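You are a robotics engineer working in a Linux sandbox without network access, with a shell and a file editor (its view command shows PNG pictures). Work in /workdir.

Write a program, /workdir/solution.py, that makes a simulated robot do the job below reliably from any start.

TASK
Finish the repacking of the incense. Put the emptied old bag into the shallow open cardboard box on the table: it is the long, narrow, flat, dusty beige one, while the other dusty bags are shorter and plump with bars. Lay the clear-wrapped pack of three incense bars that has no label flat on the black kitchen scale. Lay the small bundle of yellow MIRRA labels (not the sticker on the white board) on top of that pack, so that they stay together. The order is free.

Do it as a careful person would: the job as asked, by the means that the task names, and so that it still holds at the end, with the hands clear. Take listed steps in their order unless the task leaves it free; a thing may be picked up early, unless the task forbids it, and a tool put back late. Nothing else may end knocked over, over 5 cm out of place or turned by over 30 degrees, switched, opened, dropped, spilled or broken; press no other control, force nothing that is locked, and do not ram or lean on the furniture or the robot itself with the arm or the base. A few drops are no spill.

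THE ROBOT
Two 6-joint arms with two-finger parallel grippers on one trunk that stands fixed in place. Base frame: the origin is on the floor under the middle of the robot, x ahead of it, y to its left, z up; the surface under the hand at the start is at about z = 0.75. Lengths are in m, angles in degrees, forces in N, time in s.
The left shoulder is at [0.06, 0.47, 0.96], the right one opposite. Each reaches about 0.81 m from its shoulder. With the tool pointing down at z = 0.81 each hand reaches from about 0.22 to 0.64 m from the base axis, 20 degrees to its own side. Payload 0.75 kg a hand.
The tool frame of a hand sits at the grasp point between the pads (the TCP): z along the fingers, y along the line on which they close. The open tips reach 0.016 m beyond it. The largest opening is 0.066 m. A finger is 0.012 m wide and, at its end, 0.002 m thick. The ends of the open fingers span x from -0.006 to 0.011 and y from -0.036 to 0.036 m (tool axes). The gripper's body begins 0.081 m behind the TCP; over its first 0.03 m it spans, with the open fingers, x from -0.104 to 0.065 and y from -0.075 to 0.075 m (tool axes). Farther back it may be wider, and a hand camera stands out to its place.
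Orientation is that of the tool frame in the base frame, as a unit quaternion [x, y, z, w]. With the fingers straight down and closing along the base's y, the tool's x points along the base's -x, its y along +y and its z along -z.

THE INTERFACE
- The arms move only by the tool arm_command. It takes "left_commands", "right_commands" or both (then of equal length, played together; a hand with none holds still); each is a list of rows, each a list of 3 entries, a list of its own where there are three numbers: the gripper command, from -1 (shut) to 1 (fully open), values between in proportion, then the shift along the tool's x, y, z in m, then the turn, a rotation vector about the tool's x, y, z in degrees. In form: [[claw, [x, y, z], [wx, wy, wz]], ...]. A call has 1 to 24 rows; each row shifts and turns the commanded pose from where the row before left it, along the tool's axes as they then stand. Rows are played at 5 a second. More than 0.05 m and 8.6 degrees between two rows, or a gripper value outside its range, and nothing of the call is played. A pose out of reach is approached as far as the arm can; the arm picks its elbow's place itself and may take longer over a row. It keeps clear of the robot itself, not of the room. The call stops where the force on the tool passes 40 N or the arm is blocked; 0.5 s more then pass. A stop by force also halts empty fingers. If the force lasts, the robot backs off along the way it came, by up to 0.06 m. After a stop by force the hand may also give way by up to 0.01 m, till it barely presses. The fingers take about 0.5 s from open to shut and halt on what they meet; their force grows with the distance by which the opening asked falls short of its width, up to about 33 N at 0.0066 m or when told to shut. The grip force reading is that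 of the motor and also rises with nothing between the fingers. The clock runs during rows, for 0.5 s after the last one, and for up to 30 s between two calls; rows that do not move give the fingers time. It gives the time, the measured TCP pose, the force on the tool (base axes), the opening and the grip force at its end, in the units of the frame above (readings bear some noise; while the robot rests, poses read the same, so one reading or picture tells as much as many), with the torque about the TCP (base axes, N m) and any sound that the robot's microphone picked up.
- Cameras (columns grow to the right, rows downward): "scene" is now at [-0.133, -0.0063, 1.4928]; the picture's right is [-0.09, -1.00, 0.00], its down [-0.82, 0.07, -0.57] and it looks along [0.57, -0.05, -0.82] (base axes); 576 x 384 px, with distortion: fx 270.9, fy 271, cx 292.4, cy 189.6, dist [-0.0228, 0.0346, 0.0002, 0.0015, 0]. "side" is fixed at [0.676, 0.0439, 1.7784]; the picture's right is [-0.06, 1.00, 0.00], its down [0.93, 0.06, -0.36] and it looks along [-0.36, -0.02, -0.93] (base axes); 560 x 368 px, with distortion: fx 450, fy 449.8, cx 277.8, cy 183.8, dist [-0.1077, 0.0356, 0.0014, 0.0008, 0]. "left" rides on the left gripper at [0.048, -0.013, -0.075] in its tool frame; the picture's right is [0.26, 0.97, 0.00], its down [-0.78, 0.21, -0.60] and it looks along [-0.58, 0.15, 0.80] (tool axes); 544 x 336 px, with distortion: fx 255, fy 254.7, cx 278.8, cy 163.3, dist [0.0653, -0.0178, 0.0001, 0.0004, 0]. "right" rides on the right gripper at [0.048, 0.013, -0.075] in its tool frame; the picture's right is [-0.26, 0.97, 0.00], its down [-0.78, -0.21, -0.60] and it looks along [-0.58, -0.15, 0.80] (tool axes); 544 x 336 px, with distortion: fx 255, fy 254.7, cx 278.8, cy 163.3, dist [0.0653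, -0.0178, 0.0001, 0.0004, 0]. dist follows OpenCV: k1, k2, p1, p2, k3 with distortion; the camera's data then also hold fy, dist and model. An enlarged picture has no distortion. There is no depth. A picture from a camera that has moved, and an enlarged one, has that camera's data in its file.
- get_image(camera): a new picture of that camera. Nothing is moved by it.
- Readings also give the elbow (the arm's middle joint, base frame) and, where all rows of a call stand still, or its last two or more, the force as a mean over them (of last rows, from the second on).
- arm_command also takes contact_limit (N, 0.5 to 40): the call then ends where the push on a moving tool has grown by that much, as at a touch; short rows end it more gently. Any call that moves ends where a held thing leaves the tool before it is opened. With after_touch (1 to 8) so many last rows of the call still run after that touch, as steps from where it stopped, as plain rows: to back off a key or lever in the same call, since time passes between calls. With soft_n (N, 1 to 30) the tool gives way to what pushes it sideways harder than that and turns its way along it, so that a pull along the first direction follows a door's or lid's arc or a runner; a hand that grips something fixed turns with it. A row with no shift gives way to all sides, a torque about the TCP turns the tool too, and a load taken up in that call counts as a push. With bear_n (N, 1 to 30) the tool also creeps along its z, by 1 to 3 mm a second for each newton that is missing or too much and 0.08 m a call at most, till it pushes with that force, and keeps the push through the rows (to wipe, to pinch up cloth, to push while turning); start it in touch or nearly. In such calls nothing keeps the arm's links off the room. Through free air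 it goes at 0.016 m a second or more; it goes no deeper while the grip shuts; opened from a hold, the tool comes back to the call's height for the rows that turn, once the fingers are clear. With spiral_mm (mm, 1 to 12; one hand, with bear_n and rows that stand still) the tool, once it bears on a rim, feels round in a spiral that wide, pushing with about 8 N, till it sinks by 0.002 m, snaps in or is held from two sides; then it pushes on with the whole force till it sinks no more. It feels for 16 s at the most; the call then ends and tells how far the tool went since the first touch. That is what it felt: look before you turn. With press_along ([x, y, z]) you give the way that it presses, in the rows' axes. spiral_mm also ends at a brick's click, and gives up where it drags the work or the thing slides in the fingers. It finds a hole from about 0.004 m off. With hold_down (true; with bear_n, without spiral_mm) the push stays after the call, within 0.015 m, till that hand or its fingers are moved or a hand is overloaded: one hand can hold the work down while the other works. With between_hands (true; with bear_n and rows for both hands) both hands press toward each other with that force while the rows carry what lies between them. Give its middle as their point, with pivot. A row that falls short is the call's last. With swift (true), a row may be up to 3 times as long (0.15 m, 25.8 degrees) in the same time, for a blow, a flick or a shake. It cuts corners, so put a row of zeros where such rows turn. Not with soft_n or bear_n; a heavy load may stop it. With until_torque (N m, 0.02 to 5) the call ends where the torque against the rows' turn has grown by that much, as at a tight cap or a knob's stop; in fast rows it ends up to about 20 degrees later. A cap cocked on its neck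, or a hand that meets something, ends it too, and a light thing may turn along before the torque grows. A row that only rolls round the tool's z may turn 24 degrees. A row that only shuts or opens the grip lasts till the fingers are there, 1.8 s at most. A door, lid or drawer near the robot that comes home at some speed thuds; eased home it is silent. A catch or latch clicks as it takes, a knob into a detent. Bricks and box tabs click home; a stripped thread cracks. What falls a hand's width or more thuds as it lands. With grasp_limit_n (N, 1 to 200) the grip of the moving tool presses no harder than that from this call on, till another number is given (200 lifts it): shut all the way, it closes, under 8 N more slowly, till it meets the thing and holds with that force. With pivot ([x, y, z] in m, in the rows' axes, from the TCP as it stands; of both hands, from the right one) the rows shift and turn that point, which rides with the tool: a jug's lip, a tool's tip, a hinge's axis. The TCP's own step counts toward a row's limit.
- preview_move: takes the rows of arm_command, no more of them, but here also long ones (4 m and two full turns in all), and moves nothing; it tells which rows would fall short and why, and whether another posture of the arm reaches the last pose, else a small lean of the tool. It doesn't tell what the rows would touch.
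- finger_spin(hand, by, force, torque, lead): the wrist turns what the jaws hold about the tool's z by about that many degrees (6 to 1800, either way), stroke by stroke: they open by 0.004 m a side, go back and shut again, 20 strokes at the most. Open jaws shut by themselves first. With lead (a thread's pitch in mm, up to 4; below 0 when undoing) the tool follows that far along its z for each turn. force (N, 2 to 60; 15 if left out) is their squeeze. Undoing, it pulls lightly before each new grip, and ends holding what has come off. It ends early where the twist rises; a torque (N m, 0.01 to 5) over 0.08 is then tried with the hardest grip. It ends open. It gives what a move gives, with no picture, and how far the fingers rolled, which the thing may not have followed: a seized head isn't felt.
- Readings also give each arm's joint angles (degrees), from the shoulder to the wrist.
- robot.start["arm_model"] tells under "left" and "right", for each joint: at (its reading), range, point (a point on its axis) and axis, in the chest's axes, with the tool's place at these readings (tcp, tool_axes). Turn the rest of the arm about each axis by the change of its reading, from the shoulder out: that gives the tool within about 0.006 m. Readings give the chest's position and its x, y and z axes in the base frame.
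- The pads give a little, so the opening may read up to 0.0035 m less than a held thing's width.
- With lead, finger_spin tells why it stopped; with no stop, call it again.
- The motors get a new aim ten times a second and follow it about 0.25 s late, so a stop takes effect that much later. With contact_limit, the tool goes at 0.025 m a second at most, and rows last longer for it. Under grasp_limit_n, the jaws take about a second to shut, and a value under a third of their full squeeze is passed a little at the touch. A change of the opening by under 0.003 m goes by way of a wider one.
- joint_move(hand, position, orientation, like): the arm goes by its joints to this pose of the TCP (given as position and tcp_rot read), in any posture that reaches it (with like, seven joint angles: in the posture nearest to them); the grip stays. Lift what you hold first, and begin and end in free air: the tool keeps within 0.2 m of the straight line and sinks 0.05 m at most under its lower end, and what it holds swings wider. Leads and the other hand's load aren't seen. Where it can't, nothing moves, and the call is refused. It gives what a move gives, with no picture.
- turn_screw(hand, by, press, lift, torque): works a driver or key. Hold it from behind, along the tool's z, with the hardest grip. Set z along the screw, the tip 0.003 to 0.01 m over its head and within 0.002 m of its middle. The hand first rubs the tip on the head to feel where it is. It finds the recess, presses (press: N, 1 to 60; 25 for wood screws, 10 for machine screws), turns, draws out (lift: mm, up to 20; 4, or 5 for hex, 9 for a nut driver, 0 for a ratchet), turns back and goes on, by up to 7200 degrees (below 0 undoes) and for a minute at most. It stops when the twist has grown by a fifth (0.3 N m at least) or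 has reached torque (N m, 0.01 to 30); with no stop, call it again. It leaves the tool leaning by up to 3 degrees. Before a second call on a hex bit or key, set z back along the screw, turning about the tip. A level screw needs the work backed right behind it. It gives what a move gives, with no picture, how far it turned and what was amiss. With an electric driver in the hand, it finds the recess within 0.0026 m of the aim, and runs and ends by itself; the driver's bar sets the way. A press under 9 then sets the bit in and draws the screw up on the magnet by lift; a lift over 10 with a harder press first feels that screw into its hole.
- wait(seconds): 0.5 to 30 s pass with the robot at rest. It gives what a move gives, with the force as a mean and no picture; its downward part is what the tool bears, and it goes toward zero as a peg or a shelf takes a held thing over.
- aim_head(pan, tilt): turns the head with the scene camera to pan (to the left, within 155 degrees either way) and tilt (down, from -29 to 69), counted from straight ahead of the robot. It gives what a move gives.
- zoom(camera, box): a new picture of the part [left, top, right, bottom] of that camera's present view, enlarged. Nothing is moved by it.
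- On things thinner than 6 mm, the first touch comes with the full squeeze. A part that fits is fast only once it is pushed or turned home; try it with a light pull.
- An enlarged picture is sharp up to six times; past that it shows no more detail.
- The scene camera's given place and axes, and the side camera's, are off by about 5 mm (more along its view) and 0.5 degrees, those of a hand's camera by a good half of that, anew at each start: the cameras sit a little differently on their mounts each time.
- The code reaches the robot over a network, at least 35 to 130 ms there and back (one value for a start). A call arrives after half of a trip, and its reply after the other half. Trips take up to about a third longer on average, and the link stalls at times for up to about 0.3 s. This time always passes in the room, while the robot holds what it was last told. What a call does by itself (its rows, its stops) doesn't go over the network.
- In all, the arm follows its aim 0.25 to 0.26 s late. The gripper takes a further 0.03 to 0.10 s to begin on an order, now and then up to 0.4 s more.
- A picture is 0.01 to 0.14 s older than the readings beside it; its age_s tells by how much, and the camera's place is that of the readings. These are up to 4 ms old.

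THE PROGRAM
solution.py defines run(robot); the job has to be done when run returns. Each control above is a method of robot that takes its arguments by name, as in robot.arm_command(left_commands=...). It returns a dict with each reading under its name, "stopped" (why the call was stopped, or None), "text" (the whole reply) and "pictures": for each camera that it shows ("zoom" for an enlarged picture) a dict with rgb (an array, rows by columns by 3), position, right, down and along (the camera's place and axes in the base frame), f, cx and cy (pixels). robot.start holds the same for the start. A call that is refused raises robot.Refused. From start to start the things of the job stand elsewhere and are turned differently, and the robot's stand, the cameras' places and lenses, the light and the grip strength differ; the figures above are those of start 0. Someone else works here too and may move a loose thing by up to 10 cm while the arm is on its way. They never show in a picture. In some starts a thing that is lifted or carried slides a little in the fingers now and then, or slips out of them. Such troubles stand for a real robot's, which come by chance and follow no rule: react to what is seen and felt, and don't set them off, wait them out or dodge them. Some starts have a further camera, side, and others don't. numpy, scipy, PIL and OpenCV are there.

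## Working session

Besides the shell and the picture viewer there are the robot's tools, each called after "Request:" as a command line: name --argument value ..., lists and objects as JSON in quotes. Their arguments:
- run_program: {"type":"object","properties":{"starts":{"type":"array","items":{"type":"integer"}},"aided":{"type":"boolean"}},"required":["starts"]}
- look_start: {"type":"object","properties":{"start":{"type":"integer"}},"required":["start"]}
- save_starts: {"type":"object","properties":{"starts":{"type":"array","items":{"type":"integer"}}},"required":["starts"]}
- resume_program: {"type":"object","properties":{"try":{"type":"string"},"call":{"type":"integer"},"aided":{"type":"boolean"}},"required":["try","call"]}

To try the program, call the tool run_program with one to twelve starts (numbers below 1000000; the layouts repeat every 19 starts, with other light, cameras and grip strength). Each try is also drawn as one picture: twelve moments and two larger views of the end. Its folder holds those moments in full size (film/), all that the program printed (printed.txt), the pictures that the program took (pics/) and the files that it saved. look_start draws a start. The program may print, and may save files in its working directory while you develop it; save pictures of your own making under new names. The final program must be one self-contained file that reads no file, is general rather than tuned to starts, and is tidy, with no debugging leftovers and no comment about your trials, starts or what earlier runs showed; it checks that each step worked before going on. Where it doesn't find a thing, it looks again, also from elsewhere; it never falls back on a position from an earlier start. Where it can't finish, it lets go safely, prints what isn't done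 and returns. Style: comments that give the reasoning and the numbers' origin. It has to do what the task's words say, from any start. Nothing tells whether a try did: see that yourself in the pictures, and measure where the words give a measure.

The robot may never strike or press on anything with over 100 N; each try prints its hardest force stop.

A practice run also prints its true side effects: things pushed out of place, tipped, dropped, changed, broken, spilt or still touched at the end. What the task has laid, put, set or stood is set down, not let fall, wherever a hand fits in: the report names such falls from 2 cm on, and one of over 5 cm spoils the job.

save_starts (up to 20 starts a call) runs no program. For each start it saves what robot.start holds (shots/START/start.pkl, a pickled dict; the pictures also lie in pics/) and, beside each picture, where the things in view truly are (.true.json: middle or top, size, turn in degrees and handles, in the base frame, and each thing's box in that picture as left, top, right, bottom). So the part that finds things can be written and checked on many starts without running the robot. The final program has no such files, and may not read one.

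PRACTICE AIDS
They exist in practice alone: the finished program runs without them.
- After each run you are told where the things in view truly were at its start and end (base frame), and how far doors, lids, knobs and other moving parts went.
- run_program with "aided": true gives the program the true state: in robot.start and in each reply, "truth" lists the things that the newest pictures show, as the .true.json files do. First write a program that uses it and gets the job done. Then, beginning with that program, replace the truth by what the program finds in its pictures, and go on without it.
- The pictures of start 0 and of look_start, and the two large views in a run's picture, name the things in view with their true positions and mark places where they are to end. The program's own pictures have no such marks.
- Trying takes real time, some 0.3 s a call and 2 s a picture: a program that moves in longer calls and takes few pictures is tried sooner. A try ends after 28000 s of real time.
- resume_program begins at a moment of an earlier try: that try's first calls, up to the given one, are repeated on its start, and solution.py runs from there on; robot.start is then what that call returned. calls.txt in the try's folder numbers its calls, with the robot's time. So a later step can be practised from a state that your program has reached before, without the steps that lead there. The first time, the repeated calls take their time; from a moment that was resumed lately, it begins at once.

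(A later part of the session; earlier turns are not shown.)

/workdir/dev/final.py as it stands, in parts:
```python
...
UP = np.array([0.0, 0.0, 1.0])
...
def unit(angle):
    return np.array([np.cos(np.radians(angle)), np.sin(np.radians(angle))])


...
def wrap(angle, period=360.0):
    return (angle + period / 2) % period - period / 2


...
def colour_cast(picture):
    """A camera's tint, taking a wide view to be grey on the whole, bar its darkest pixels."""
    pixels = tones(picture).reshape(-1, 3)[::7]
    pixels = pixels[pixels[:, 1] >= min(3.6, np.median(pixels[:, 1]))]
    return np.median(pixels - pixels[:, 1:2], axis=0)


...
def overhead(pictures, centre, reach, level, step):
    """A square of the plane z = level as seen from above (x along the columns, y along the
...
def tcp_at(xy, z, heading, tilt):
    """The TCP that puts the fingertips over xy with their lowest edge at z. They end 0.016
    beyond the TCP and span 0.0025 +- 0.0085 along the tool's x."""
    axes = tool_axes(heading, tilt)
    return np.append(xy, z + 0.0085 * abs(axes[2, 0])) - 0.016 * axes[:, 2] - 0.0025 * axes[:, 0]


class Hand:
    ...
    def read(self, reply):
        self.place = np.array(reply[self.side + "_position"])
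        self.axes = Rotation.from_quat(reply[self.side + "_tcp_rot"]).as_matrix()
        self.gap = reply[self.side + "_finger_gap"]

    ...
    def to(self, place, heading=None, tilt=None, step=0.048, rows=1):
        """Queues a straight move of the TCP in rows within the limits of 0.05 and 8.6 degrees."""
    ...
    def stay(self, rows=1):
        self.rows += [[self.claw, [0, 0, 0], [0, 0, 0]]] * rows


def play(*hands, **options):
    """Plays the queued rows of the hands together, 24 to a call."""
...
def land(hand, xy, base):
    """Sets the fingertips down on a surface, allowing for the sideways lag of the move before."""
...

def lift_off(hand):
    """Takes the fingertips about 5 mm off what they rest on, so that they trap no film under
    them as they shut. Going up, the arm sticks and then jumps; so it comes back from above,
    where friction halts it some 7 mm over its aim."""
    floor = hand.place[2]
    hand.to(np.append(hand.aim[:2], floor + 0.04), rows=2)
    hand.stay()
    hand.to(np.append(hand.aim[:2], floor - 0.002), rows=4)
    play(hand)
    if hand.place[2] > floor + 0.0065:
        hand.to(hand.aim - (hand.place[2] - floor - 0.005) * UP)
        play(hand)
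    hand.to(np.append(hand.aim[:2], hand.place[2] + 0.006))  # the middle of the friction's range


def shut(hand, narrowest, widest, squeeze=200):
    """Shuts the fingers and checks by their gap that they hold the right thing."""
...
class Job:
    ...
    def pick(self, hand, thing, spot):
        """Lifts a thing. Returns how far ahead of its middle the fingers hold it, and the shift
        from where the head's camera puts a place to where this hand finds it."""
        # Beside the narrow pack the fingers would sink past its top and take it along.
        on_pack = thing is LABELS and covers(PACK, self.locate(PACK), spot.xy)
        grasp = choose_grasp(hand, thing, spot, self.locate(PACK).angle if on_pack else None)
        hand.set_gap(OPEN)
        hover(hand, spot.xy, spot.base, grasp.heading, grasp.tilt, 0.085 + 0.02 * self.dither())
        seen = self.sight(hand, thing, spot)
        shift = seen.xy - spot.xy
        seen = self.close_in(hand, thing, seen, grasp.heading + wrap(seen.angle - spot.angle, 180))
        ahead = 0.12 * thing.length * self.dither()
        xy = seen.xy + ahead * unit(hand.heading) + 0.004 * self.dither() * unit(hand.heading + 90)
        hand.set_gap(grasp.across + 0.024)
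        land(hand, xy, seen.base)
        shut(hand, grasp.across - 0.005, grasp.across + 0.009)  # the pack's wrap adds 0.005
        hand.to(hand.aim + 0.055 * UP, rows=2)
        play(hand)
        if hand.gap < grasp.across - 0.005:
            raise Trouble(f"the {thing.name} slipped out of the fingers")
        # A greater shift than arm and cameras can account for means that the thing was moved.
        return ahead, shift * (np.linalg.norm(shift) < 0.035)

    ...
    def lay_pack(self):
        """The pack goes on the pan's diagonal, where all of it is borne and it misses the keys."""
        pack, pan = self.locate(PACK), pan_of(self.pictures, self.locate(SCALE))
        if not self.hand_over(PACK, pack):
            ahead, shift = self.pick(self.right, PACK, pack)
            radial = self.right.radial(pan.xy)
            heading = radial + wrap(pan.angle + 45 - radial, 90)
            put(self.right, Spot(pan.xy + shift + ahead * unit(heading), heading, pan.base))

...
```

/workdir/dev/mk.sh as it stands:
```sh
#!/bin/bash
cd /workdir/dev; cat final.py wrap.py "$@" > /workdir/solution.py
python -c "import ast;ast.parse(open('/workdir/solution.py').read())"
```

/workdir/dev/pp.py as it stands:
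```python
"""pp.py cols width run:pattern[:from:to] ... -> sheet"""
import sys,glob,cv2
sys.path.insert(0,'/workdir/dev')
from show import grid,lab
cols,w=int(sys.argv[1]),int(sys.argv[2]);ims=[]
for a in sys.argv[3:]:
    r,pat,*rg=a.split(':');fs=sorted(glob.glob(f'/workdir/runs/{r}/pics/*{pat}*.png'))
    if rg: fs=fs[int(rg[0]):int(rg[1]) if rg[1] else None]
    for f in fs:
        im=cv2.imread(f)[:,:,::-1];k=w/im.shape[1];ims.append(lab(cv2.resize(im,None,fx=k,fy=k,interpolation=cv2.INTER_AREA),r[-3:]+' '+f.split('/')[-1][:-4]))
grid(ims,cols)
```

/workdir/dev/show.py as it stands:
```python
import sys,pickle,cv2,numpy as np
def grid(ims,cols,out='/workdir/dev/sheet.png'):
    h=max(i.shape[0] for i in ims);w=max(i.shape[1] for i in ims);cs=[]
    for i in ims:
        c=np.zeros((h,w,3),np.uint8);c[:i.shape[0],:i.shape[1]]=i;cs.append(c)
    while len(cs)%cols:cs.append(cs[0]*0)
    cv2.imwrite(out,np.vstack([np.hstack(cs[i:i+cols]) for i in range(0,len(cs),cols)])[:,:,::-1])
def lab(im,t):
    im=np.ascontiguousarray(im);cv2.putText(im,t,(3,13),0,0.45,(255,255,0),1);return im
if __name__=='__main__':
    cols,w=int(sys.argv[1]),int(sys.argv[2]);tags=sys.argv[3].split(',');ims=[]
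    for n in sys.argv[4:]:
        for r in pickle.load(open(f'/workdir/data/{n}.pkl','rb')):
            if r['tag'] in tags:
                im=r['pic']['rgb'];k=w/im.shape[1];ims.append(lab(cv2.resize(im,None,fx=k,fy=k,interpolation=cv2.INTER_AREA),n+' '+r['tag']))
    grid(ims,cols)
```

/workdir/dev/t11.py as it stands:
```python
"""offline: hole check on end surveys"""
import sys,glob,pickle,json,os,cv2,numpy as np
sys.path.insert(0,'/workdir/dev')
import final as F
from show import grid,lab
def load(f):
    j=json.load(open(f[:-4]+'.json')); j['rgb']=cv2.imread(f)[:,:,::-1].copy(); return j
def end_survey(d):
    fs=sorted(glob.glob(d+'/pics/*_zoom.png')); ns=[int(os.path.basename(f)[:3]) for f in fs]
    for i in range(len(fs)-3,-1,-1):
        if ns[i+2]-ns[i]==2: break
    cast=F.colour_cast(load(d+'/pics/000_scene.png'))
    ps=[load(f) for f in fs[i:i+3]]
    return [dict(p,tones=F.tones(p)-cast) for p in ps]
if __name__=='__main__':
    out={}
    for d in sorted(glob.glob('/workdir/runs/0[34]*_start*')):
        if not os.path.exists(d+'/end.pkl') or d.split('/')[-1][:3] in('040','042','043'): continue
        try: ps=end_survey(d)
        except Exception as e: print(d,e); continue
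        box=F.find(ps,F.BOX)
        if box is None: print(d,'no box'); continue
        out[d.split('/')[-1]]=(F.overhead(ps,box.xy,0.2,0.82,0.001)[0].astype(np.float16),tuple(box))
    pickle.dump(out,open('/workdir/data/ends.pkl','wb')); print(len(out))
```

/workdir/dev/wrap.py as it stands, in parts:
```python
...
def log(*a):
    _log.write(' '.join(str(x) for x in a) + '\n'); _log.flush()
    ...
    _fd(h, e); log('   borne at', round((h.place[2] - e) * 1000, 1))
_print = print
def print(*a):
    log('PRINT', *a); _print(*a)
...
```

```bash
cd /workdir; cat runs/024_start24/log.txt | grep -v "^[lr] t=" | cut -c1-200; ls runs/023_start101/pics/*.png | xargs -n1 basename | tr '\n' ' '; python dev/pp.py 3 520 023_start101:zoom:4:
```

```text
start R [0.2386, 0.0423, 0.7892] [5.1, 16.6, -5.5] 0.0017 L [0.5372, 0.033, 0.7703] [12.0, -13.8, 1.4] 0.0289
     empty dusty bag [0.362, 0.053, 0.769] [[0.508, 0.048, 0.751], [0.505, 0.089, 0.75], [0.226, 0.03, 0.766], [0.227, 0.011, 0.783]]
     dusty pino bag [0.559, 0.038, 0.759] [[0.657, 0.014, 0.757], [0.649, 0.063, 0.752], [0.462, 0.054, 0.759], [0.459, 0.037, 0.76]]
STOP stopped in row 4 (right hand): the force on the tool passed its limit at 40 N (the reading
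up R [0.2615, -0.0254, 0.8657] [-3.2, -17.3, -0.3] 0.0017 L [0.5342, 0.0302, 0.7701] [23.3, -25.5, 1.6] 0.0294
STOP stopped in row 4 (right hand): the force on the tool passed its limit at 40 N (the reading
pull0 R [0.2617, -0.0257, 0.8657] [-2.4, -9.5, -4.3] 0.0017 L [0.5342, 0.0303, 0.7701] [18.4, -23.4, 1.3] 0.0296
STOP stopped in row 4 (right hand): the force on the tool passed its limit at 40 N (the reading
pull1 R [0.2618, -0.0261, 0.8656] [-2.5, -7.1, -3.8] 0.0017 L [0.5341, 0.0304, 0.7701] [15.7, -16.0, 1.2] 0.0297
STOP stopped in row 4 (right hand): the force on the tool passed its limit at 40 N (the reading
pull2 R [0.2621, -0.0264, 0.8656] [-2.2, -8.1, -4.2] 0.0017 L [0.5341, 0.0305, 0.7701] [13.9, -15.1, 1.8] 0.0294
STOP stopped in row 4 (right hand): the force on the tool passed its limit at 40 N (the reading
pull3 R [0.262, -0.028, 0.8646] [0.2, -3.7, -2.4] 0.0017 L [0.5341, 0.0306, 0.7701] [9.8, -10.3, 2.4] 0.0296
STOP stopped in row 2 (right hand): the force on the tool passed its limit at 40 N (the reading
wiggled R [0.2627, -0.0277, 0.8651] [2.0, 3.1, -0.5] 0.0017 L [0.5341, 0.0307, 0.7701] [9.0, -11.1, 2.6] 0.0296
     empty dusty bag [0.37, 0.012, 0.808] [[0.5, 0.046, 0.752], [0.495, 0.076, 0.774], [0.249, -0.04, 0.842], [0.25, -0.057, 0.86]]
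     dusty pino bag [0.554, 0.033, 0.758] [[0.652, 0.033, 0.769], [0.456, 0.046, 0.761], [0.457, 0.034, 0.76], [0.653, 0.016, 0.765]]
STOP stopped in row 4 (right hand): the force on the tool passed its limit at 40 N (the reading
pull4 R [0.263, -0.0288, 0.8645] [-0.3, -3.2, -1.4] 0.0017 L [0.5339, 0.0308, 0.7701] [3.8, 2.6, -0.2] 0.0299
STOP stopped in row 2 (right hand): the force on the tool passed its limit at 40 N (the reading
wiggled R [0.2635, -0.0286, 0.8648] [1.7, 6.3, 0.2] 0.0017 L [0.5337, 0.0306, 0.7701] [-4.6, -15.1, -0.6] 0.0298
     empty dusty bag [0.37, 0.011, 0.807] [[0.499, 0.045, 0.751], [0.495, 0.075, 0.773], [0.25, -0.04, 0.842], [0.251, -0.058, 0.86]]
     dusty pino bag [0.554, 0.033, 0.758] [[0.648, 0.04, 0.767], [0.455, 0.045, 0.761], [0.457, 0.033, 0.76], [0.652, 0.021, 0.765]]
STOP stopped in row 4 (right hand): the force on the tool passed its limit at 40 N (the reading
pull5 R [0.2636, -0.0292, 0.8642] [0.6, 1.6, -1.2] 0.0017 L [0.5335, 0.0305, 0.7701] [1.0, -1.9, 0.5] 0.0292
STOP stopped in row 3 (right hand): the force on the tool passed its limit at 40 N (the reading
wiggled R [0.2648, -0.0274, 0.865] [6.1, 19.0, 3.5] 0.0017 L [0.5337, 0.031, 0.7701] [0.4, 0.7, 2.5] 0.0291
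     empty dusty bag [0.371, 0.012, 0.807] [[0.499, 0.046, 0.752], [0.492, 0.078, 0.769], [0.251, -0.04, 0.842], [0.252, -0.057, 0.86]]
     dusty pino bag [0.553, 0.034, 0.759] [[0.646, 0.035, 0.77], [0.461, 0.05, 0.758], [0.457, 0.034, 0.761], [0.642, 0.018, 0.768]]
STOP stopped in row 4 (right hand): the force on the tool passed its limit at 40 N (the reading
pull6 R [0.2647, -0.0287, 0.8643] [-4.2, -12.0, -3.8] 0.0017 L [0.5338, 0.0313, 0.7701] [-0.7, 1.1, 1.2] 0.0292
STOP stopped in row 2 (right hand): the force on the tool passed its limit at 40 N (the reading
wiggled R [0.2651, -0.0277, 0.865] [-0.7, 0.0, -1.3] 0.0017 L [0.534, 0.0315, 0.77] [20.7, -22.1, 1.6] 0.0292
     empty dusty bag [0.371, 0.011, 0.807] [[0.499, 0.047, 0.752], [0.491, 0.078, 0.77], [0.251, -0.04, 0.842], [0.253, -0.058, 0.86]]
     dusty pino bag [0.553, 0.034, 0.759] [[0.644, 0.036, 0.763], [0.461, 0.05, 0.758], [0.458, 0.034, 0.761], [0.641, 0.018, 0.768]]
held R [0.2654, -0.0277, 0.8651] [0.7, -1.3, -1.8] 0.0017 L [0.534, 0.0318, 0.7701] [14.5, -16.4, 2.4] 0.0295
     empty dusty bag [0.371, 0.012, 0.807] [[0.499, 0.048, 0.752], [0.491, 0.078, 0.77], [0.252, -0.04, 0.842], [0.253, -0.058, 0.86]]
     dusty pino bag [0.553, 0.034, 0.759] [[0.645, 0.039, 0.763], [0.461, 0.05, 0.758], [0.457, 0.034, 0.761], [0.647, 0.023, 0.765]]
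000_left.png 000_right.png 000_scene.png 000_side.png 002_scene.png 004_zoom.png 005_zoom.png 006_zoom.png 007_zoom.png 010_left.png 011_zoom.png 013_left.png 015_left.png 022_zoom.png 025_right.png 026_zoom.png 028_right.png 029_zoom.png 030_side.png 031_zoom.png 032_scene.png 033_zoom.png 
```

View /workdir/dev/sheet.png

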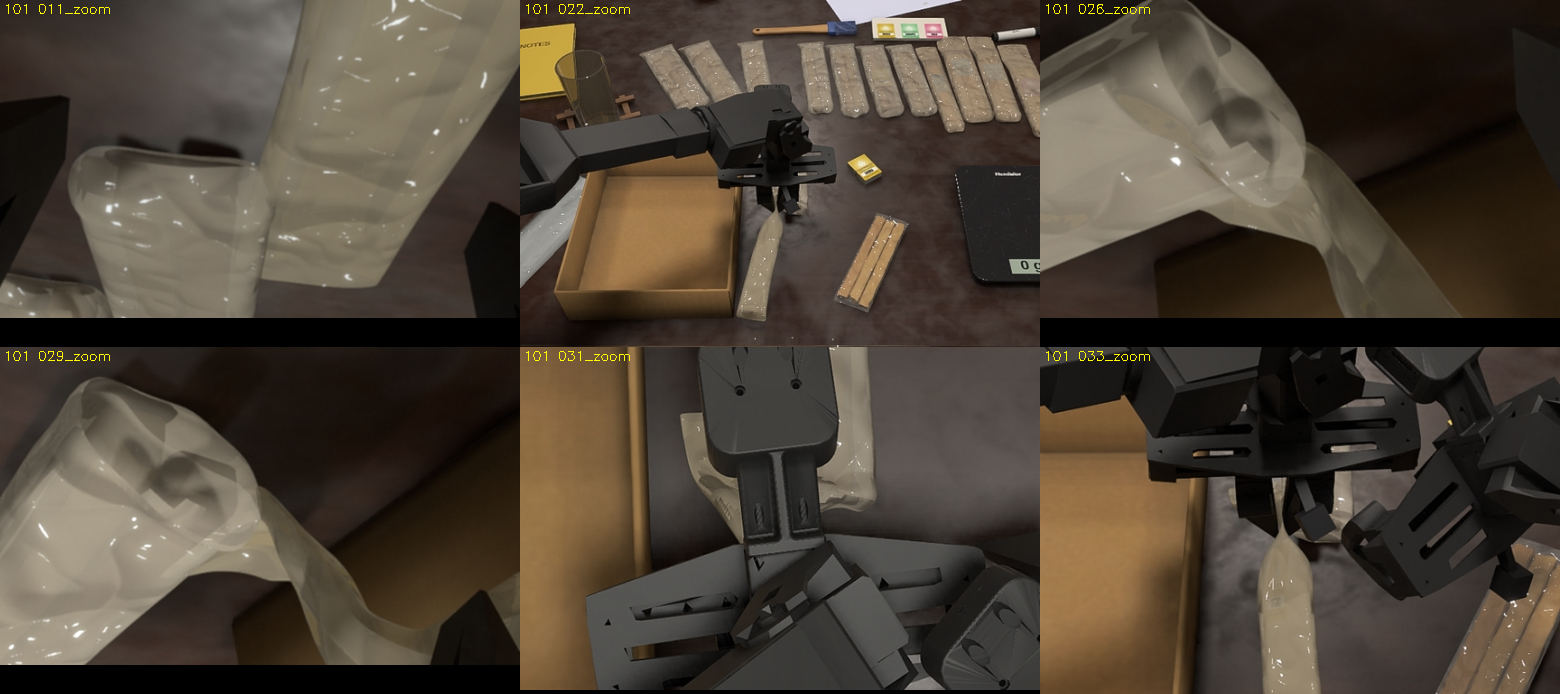

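```bash
cd /workdir; ls runs/045_start205/pics/*.png | xargs -n1 basename | sed 's/.png//' | tr '\n' ' '; cat > dev/sv.py <<'E'
"""sv.py x y reach level cols run_start[:all] ... : overhead views of surveys (last one, or all)"""
import sys,glob,os,cv2,numpy as np
sys.path.insert(0,'/workdir/dev')
import final as F
from t11 import load
from show import grid,lab
x,y,reach,level=map(float,sys.argv[1:5]);cols=int(sys.argv[5]);ims=[]
for a in sys.argv[6:]:
  for d in sorted(glob.glob('/workdir/runs/'+a.split(':')[0])):
    fs=sorted(glob.glob(d+'/pics/*_zoom.png')); ns=[int(os.path.basename(f)[:3]) for f in fs]
    idx=[i for i in range(len(fs)-2) if ns[i+2]-ns[i]==2]
    cast=F.colour_cast(load(d+'/pics/000_scene.png'))
    for i in (idx if ':' in a else idx[-1:]):
        ps=[load(f) for f in fs[i:i+3]]; ps=[dict(p,tones=np.log(p['rgb']+np.float32(15))-cast) for p in ps]
        col=F.overhead(ps,[x,y],reach,level,reach/(800/cols))[0].transpose(1,2,0)
        im=np.clip(np.exp(col)*1.3-15,0,255).astype(np.uint8).transpose(1,0,2)[::-1,::-1]
        ims.append(lab(im,d.split('/')[-1].replace('start','')+f' {ns[i]}'))
grid(ims,cols)
E
python dev/sv.py 0.5 0.03 0.42 0.77 4 045_start205:all
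```

```text
000_left 000_right 000_scene 000_side 002_scene 004_zoom 005_zoom 006_zoom 009_right 011_right 024_zoom 025_zoom 026_zoom 029_right 031_right 033_right 049_zoom 050_zoom 051_zoom 054_right 056_right 058_right 072_zoom 073_zoom 074_zoom 076_right 079_right 081_right 097_zoom 098_zoom 099_zoom 101_right 104_right 106_right 120_zoom 121_zoom 122_zoom 125_right 127_right 138_zoom 139_zoom 140_zoom 142_right 144_right 147_right 159_zoom 160_zoom 161_zoom 164_left 166_left 175_zoom 176_zoom 177_zoom 179_left 181_left 200_zoom 201_zoom 202_zoom 
```

View /workdir/dev/sheet.png

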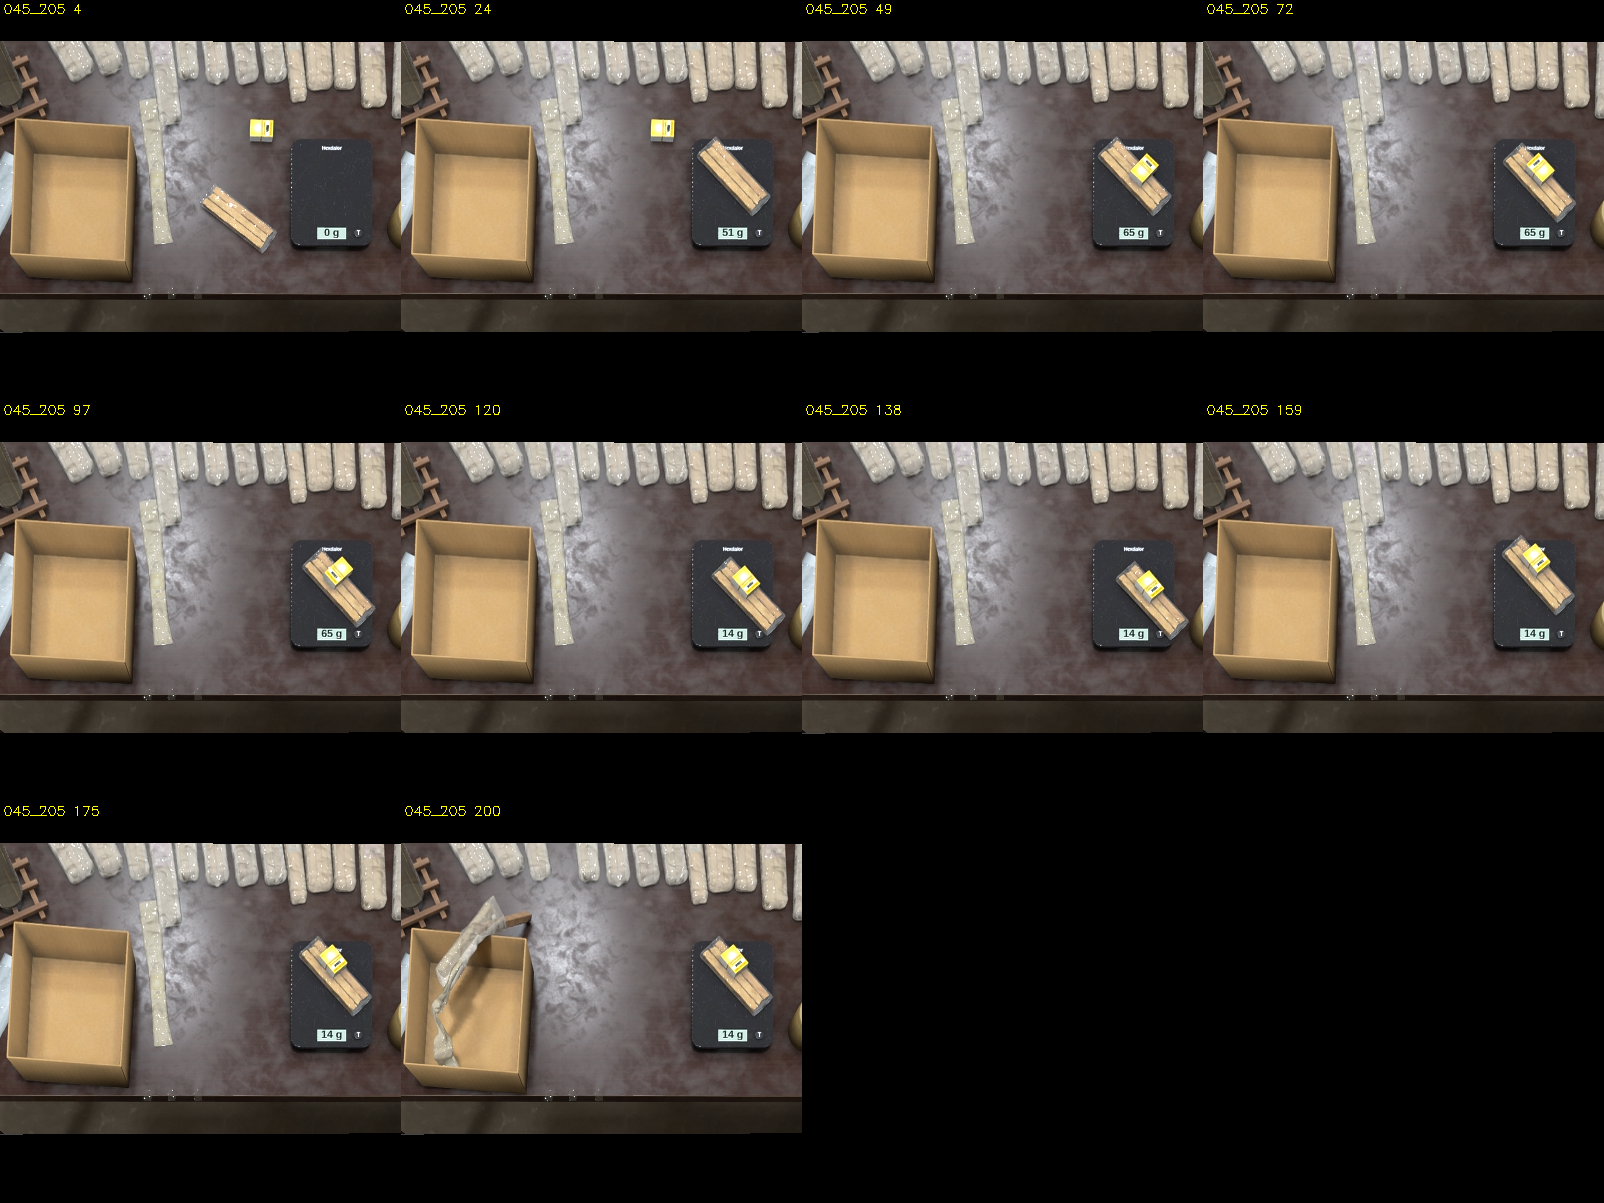

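```bash
cd /workdir; python - <<'E'
s=open('dev/final.py').read()
s=s.replace('''        """The pack goes on the pan's diagonal, where all of it is borne and it misses the keys."""
''','''        """The pack goes on the pan at 60 degrees to the scale's length: so it lies within the
        scale's width and points 0.03 past the tare key beside the display."""
''')
s=s.replace('''            heading = radial + wrap(pan.angle + 45 - radial, 90)
''','''            heading = radial + min((wrap(pan.angle + turn - radial, 180) for turn in (60, -60)), key=abs)
''')
s=s.replace('''def lift_off(hand):
    """Takes the fingertips about 5 mm off what they rest on, so that they trap no film under
    them as they shut. Going up, the arm sticks and then jumps; so it comes back from above,
    where friction halts it some 7 mm over its aim."""
    floor = hand.place[2]
    hand.to(np.append(hand.aim[:2], floor + 0.04), rows=2)
    hand.stay()
    hand.to(np.append(hand.aim[:2], floor - 0.002), rows=4)
    play(hand)
    if hand.place[2] > floor + 0.0065:
        hand.to(hand.aim - (hand.place[2] - floor - 0.005) * UP)
        play(hand)
''','''def lift_off(hand, height):
    """Takes the fingertips a few mm off what they rest on, so that they neither drag it nor trap
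    film under them as they shut. Going up, the arm sticks and then jumps; so it comes back from
    above, where friction halts it some 7 mm over its aim."""
    level = hand.place[2] + height
    hand.to(np.append(hand.aim[:2], level + 0.035), rows=2)
    hand.stay()
    hand.to(np.append(hand.aim[:2], level - 0.007), rows=4)
    play(hand)
    if hand.place[2] > level + 0.0015:
        hand.to(hand.aim - (hand.place[2] - level) * UP)
        play(hand)
''')
s=s.replace("        lift_off(hand)\n","        lift_off(hand, 0.005)\n")
s=s.replace('''        land(hand, xy, seen.base)
        shut(''','''        land(hand, xy, seen.base)
        if on_pack:
            lift_off(hand, 0.003)
        shut(''')
open('dev/final.py','w').write(s)
w=open('dev/wrap.py').read()
w=w.replace("_print = print\n",'''_survey = Job.survey
def _sv(self):
    _survey(self)
    rb = self.eyes.robot
    if 'truth' in rb.start:
        T = {t['name']: t for t in rb.get_image(camera='scene')['truth']}
        k, l, pan = T.get('unlabelled incense pack'), T.get('bundle of mirra labels'), T.get('kitchen scale pan')
        if k and l and pan:
            dk = 1000 * (np.array(k['centre']) - pan['top']); dl = 1000 * (np.array(l['centre']) - k['centre']); a = wrap(k['yaw'] + 90, 180)
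            log('TRUE pack %d,%d,%d a%d' % (*dk, a), 'lab %d,%d,%d' % (dl[:2] @ unit(a), dl[:2] @ unit(a + 90), dl[2]))
Job.survey = _sv
_put = put
def put(h, g):
    log('   put', g.xy, round(g.angle), 'tcp', tcp_at(g.xy, g.base, g.angle, h.tilt), 'tilt', round(h.tilt)); _put(h, g)
_print = print
''')
open('dev/wrap.py','w').write(w)
open('dev/var2.py','w').write("\nJob.bag_is_in_box = lambda self: True\n")
E
dev/mk.sh var2.py
```

```text
(no output)
```

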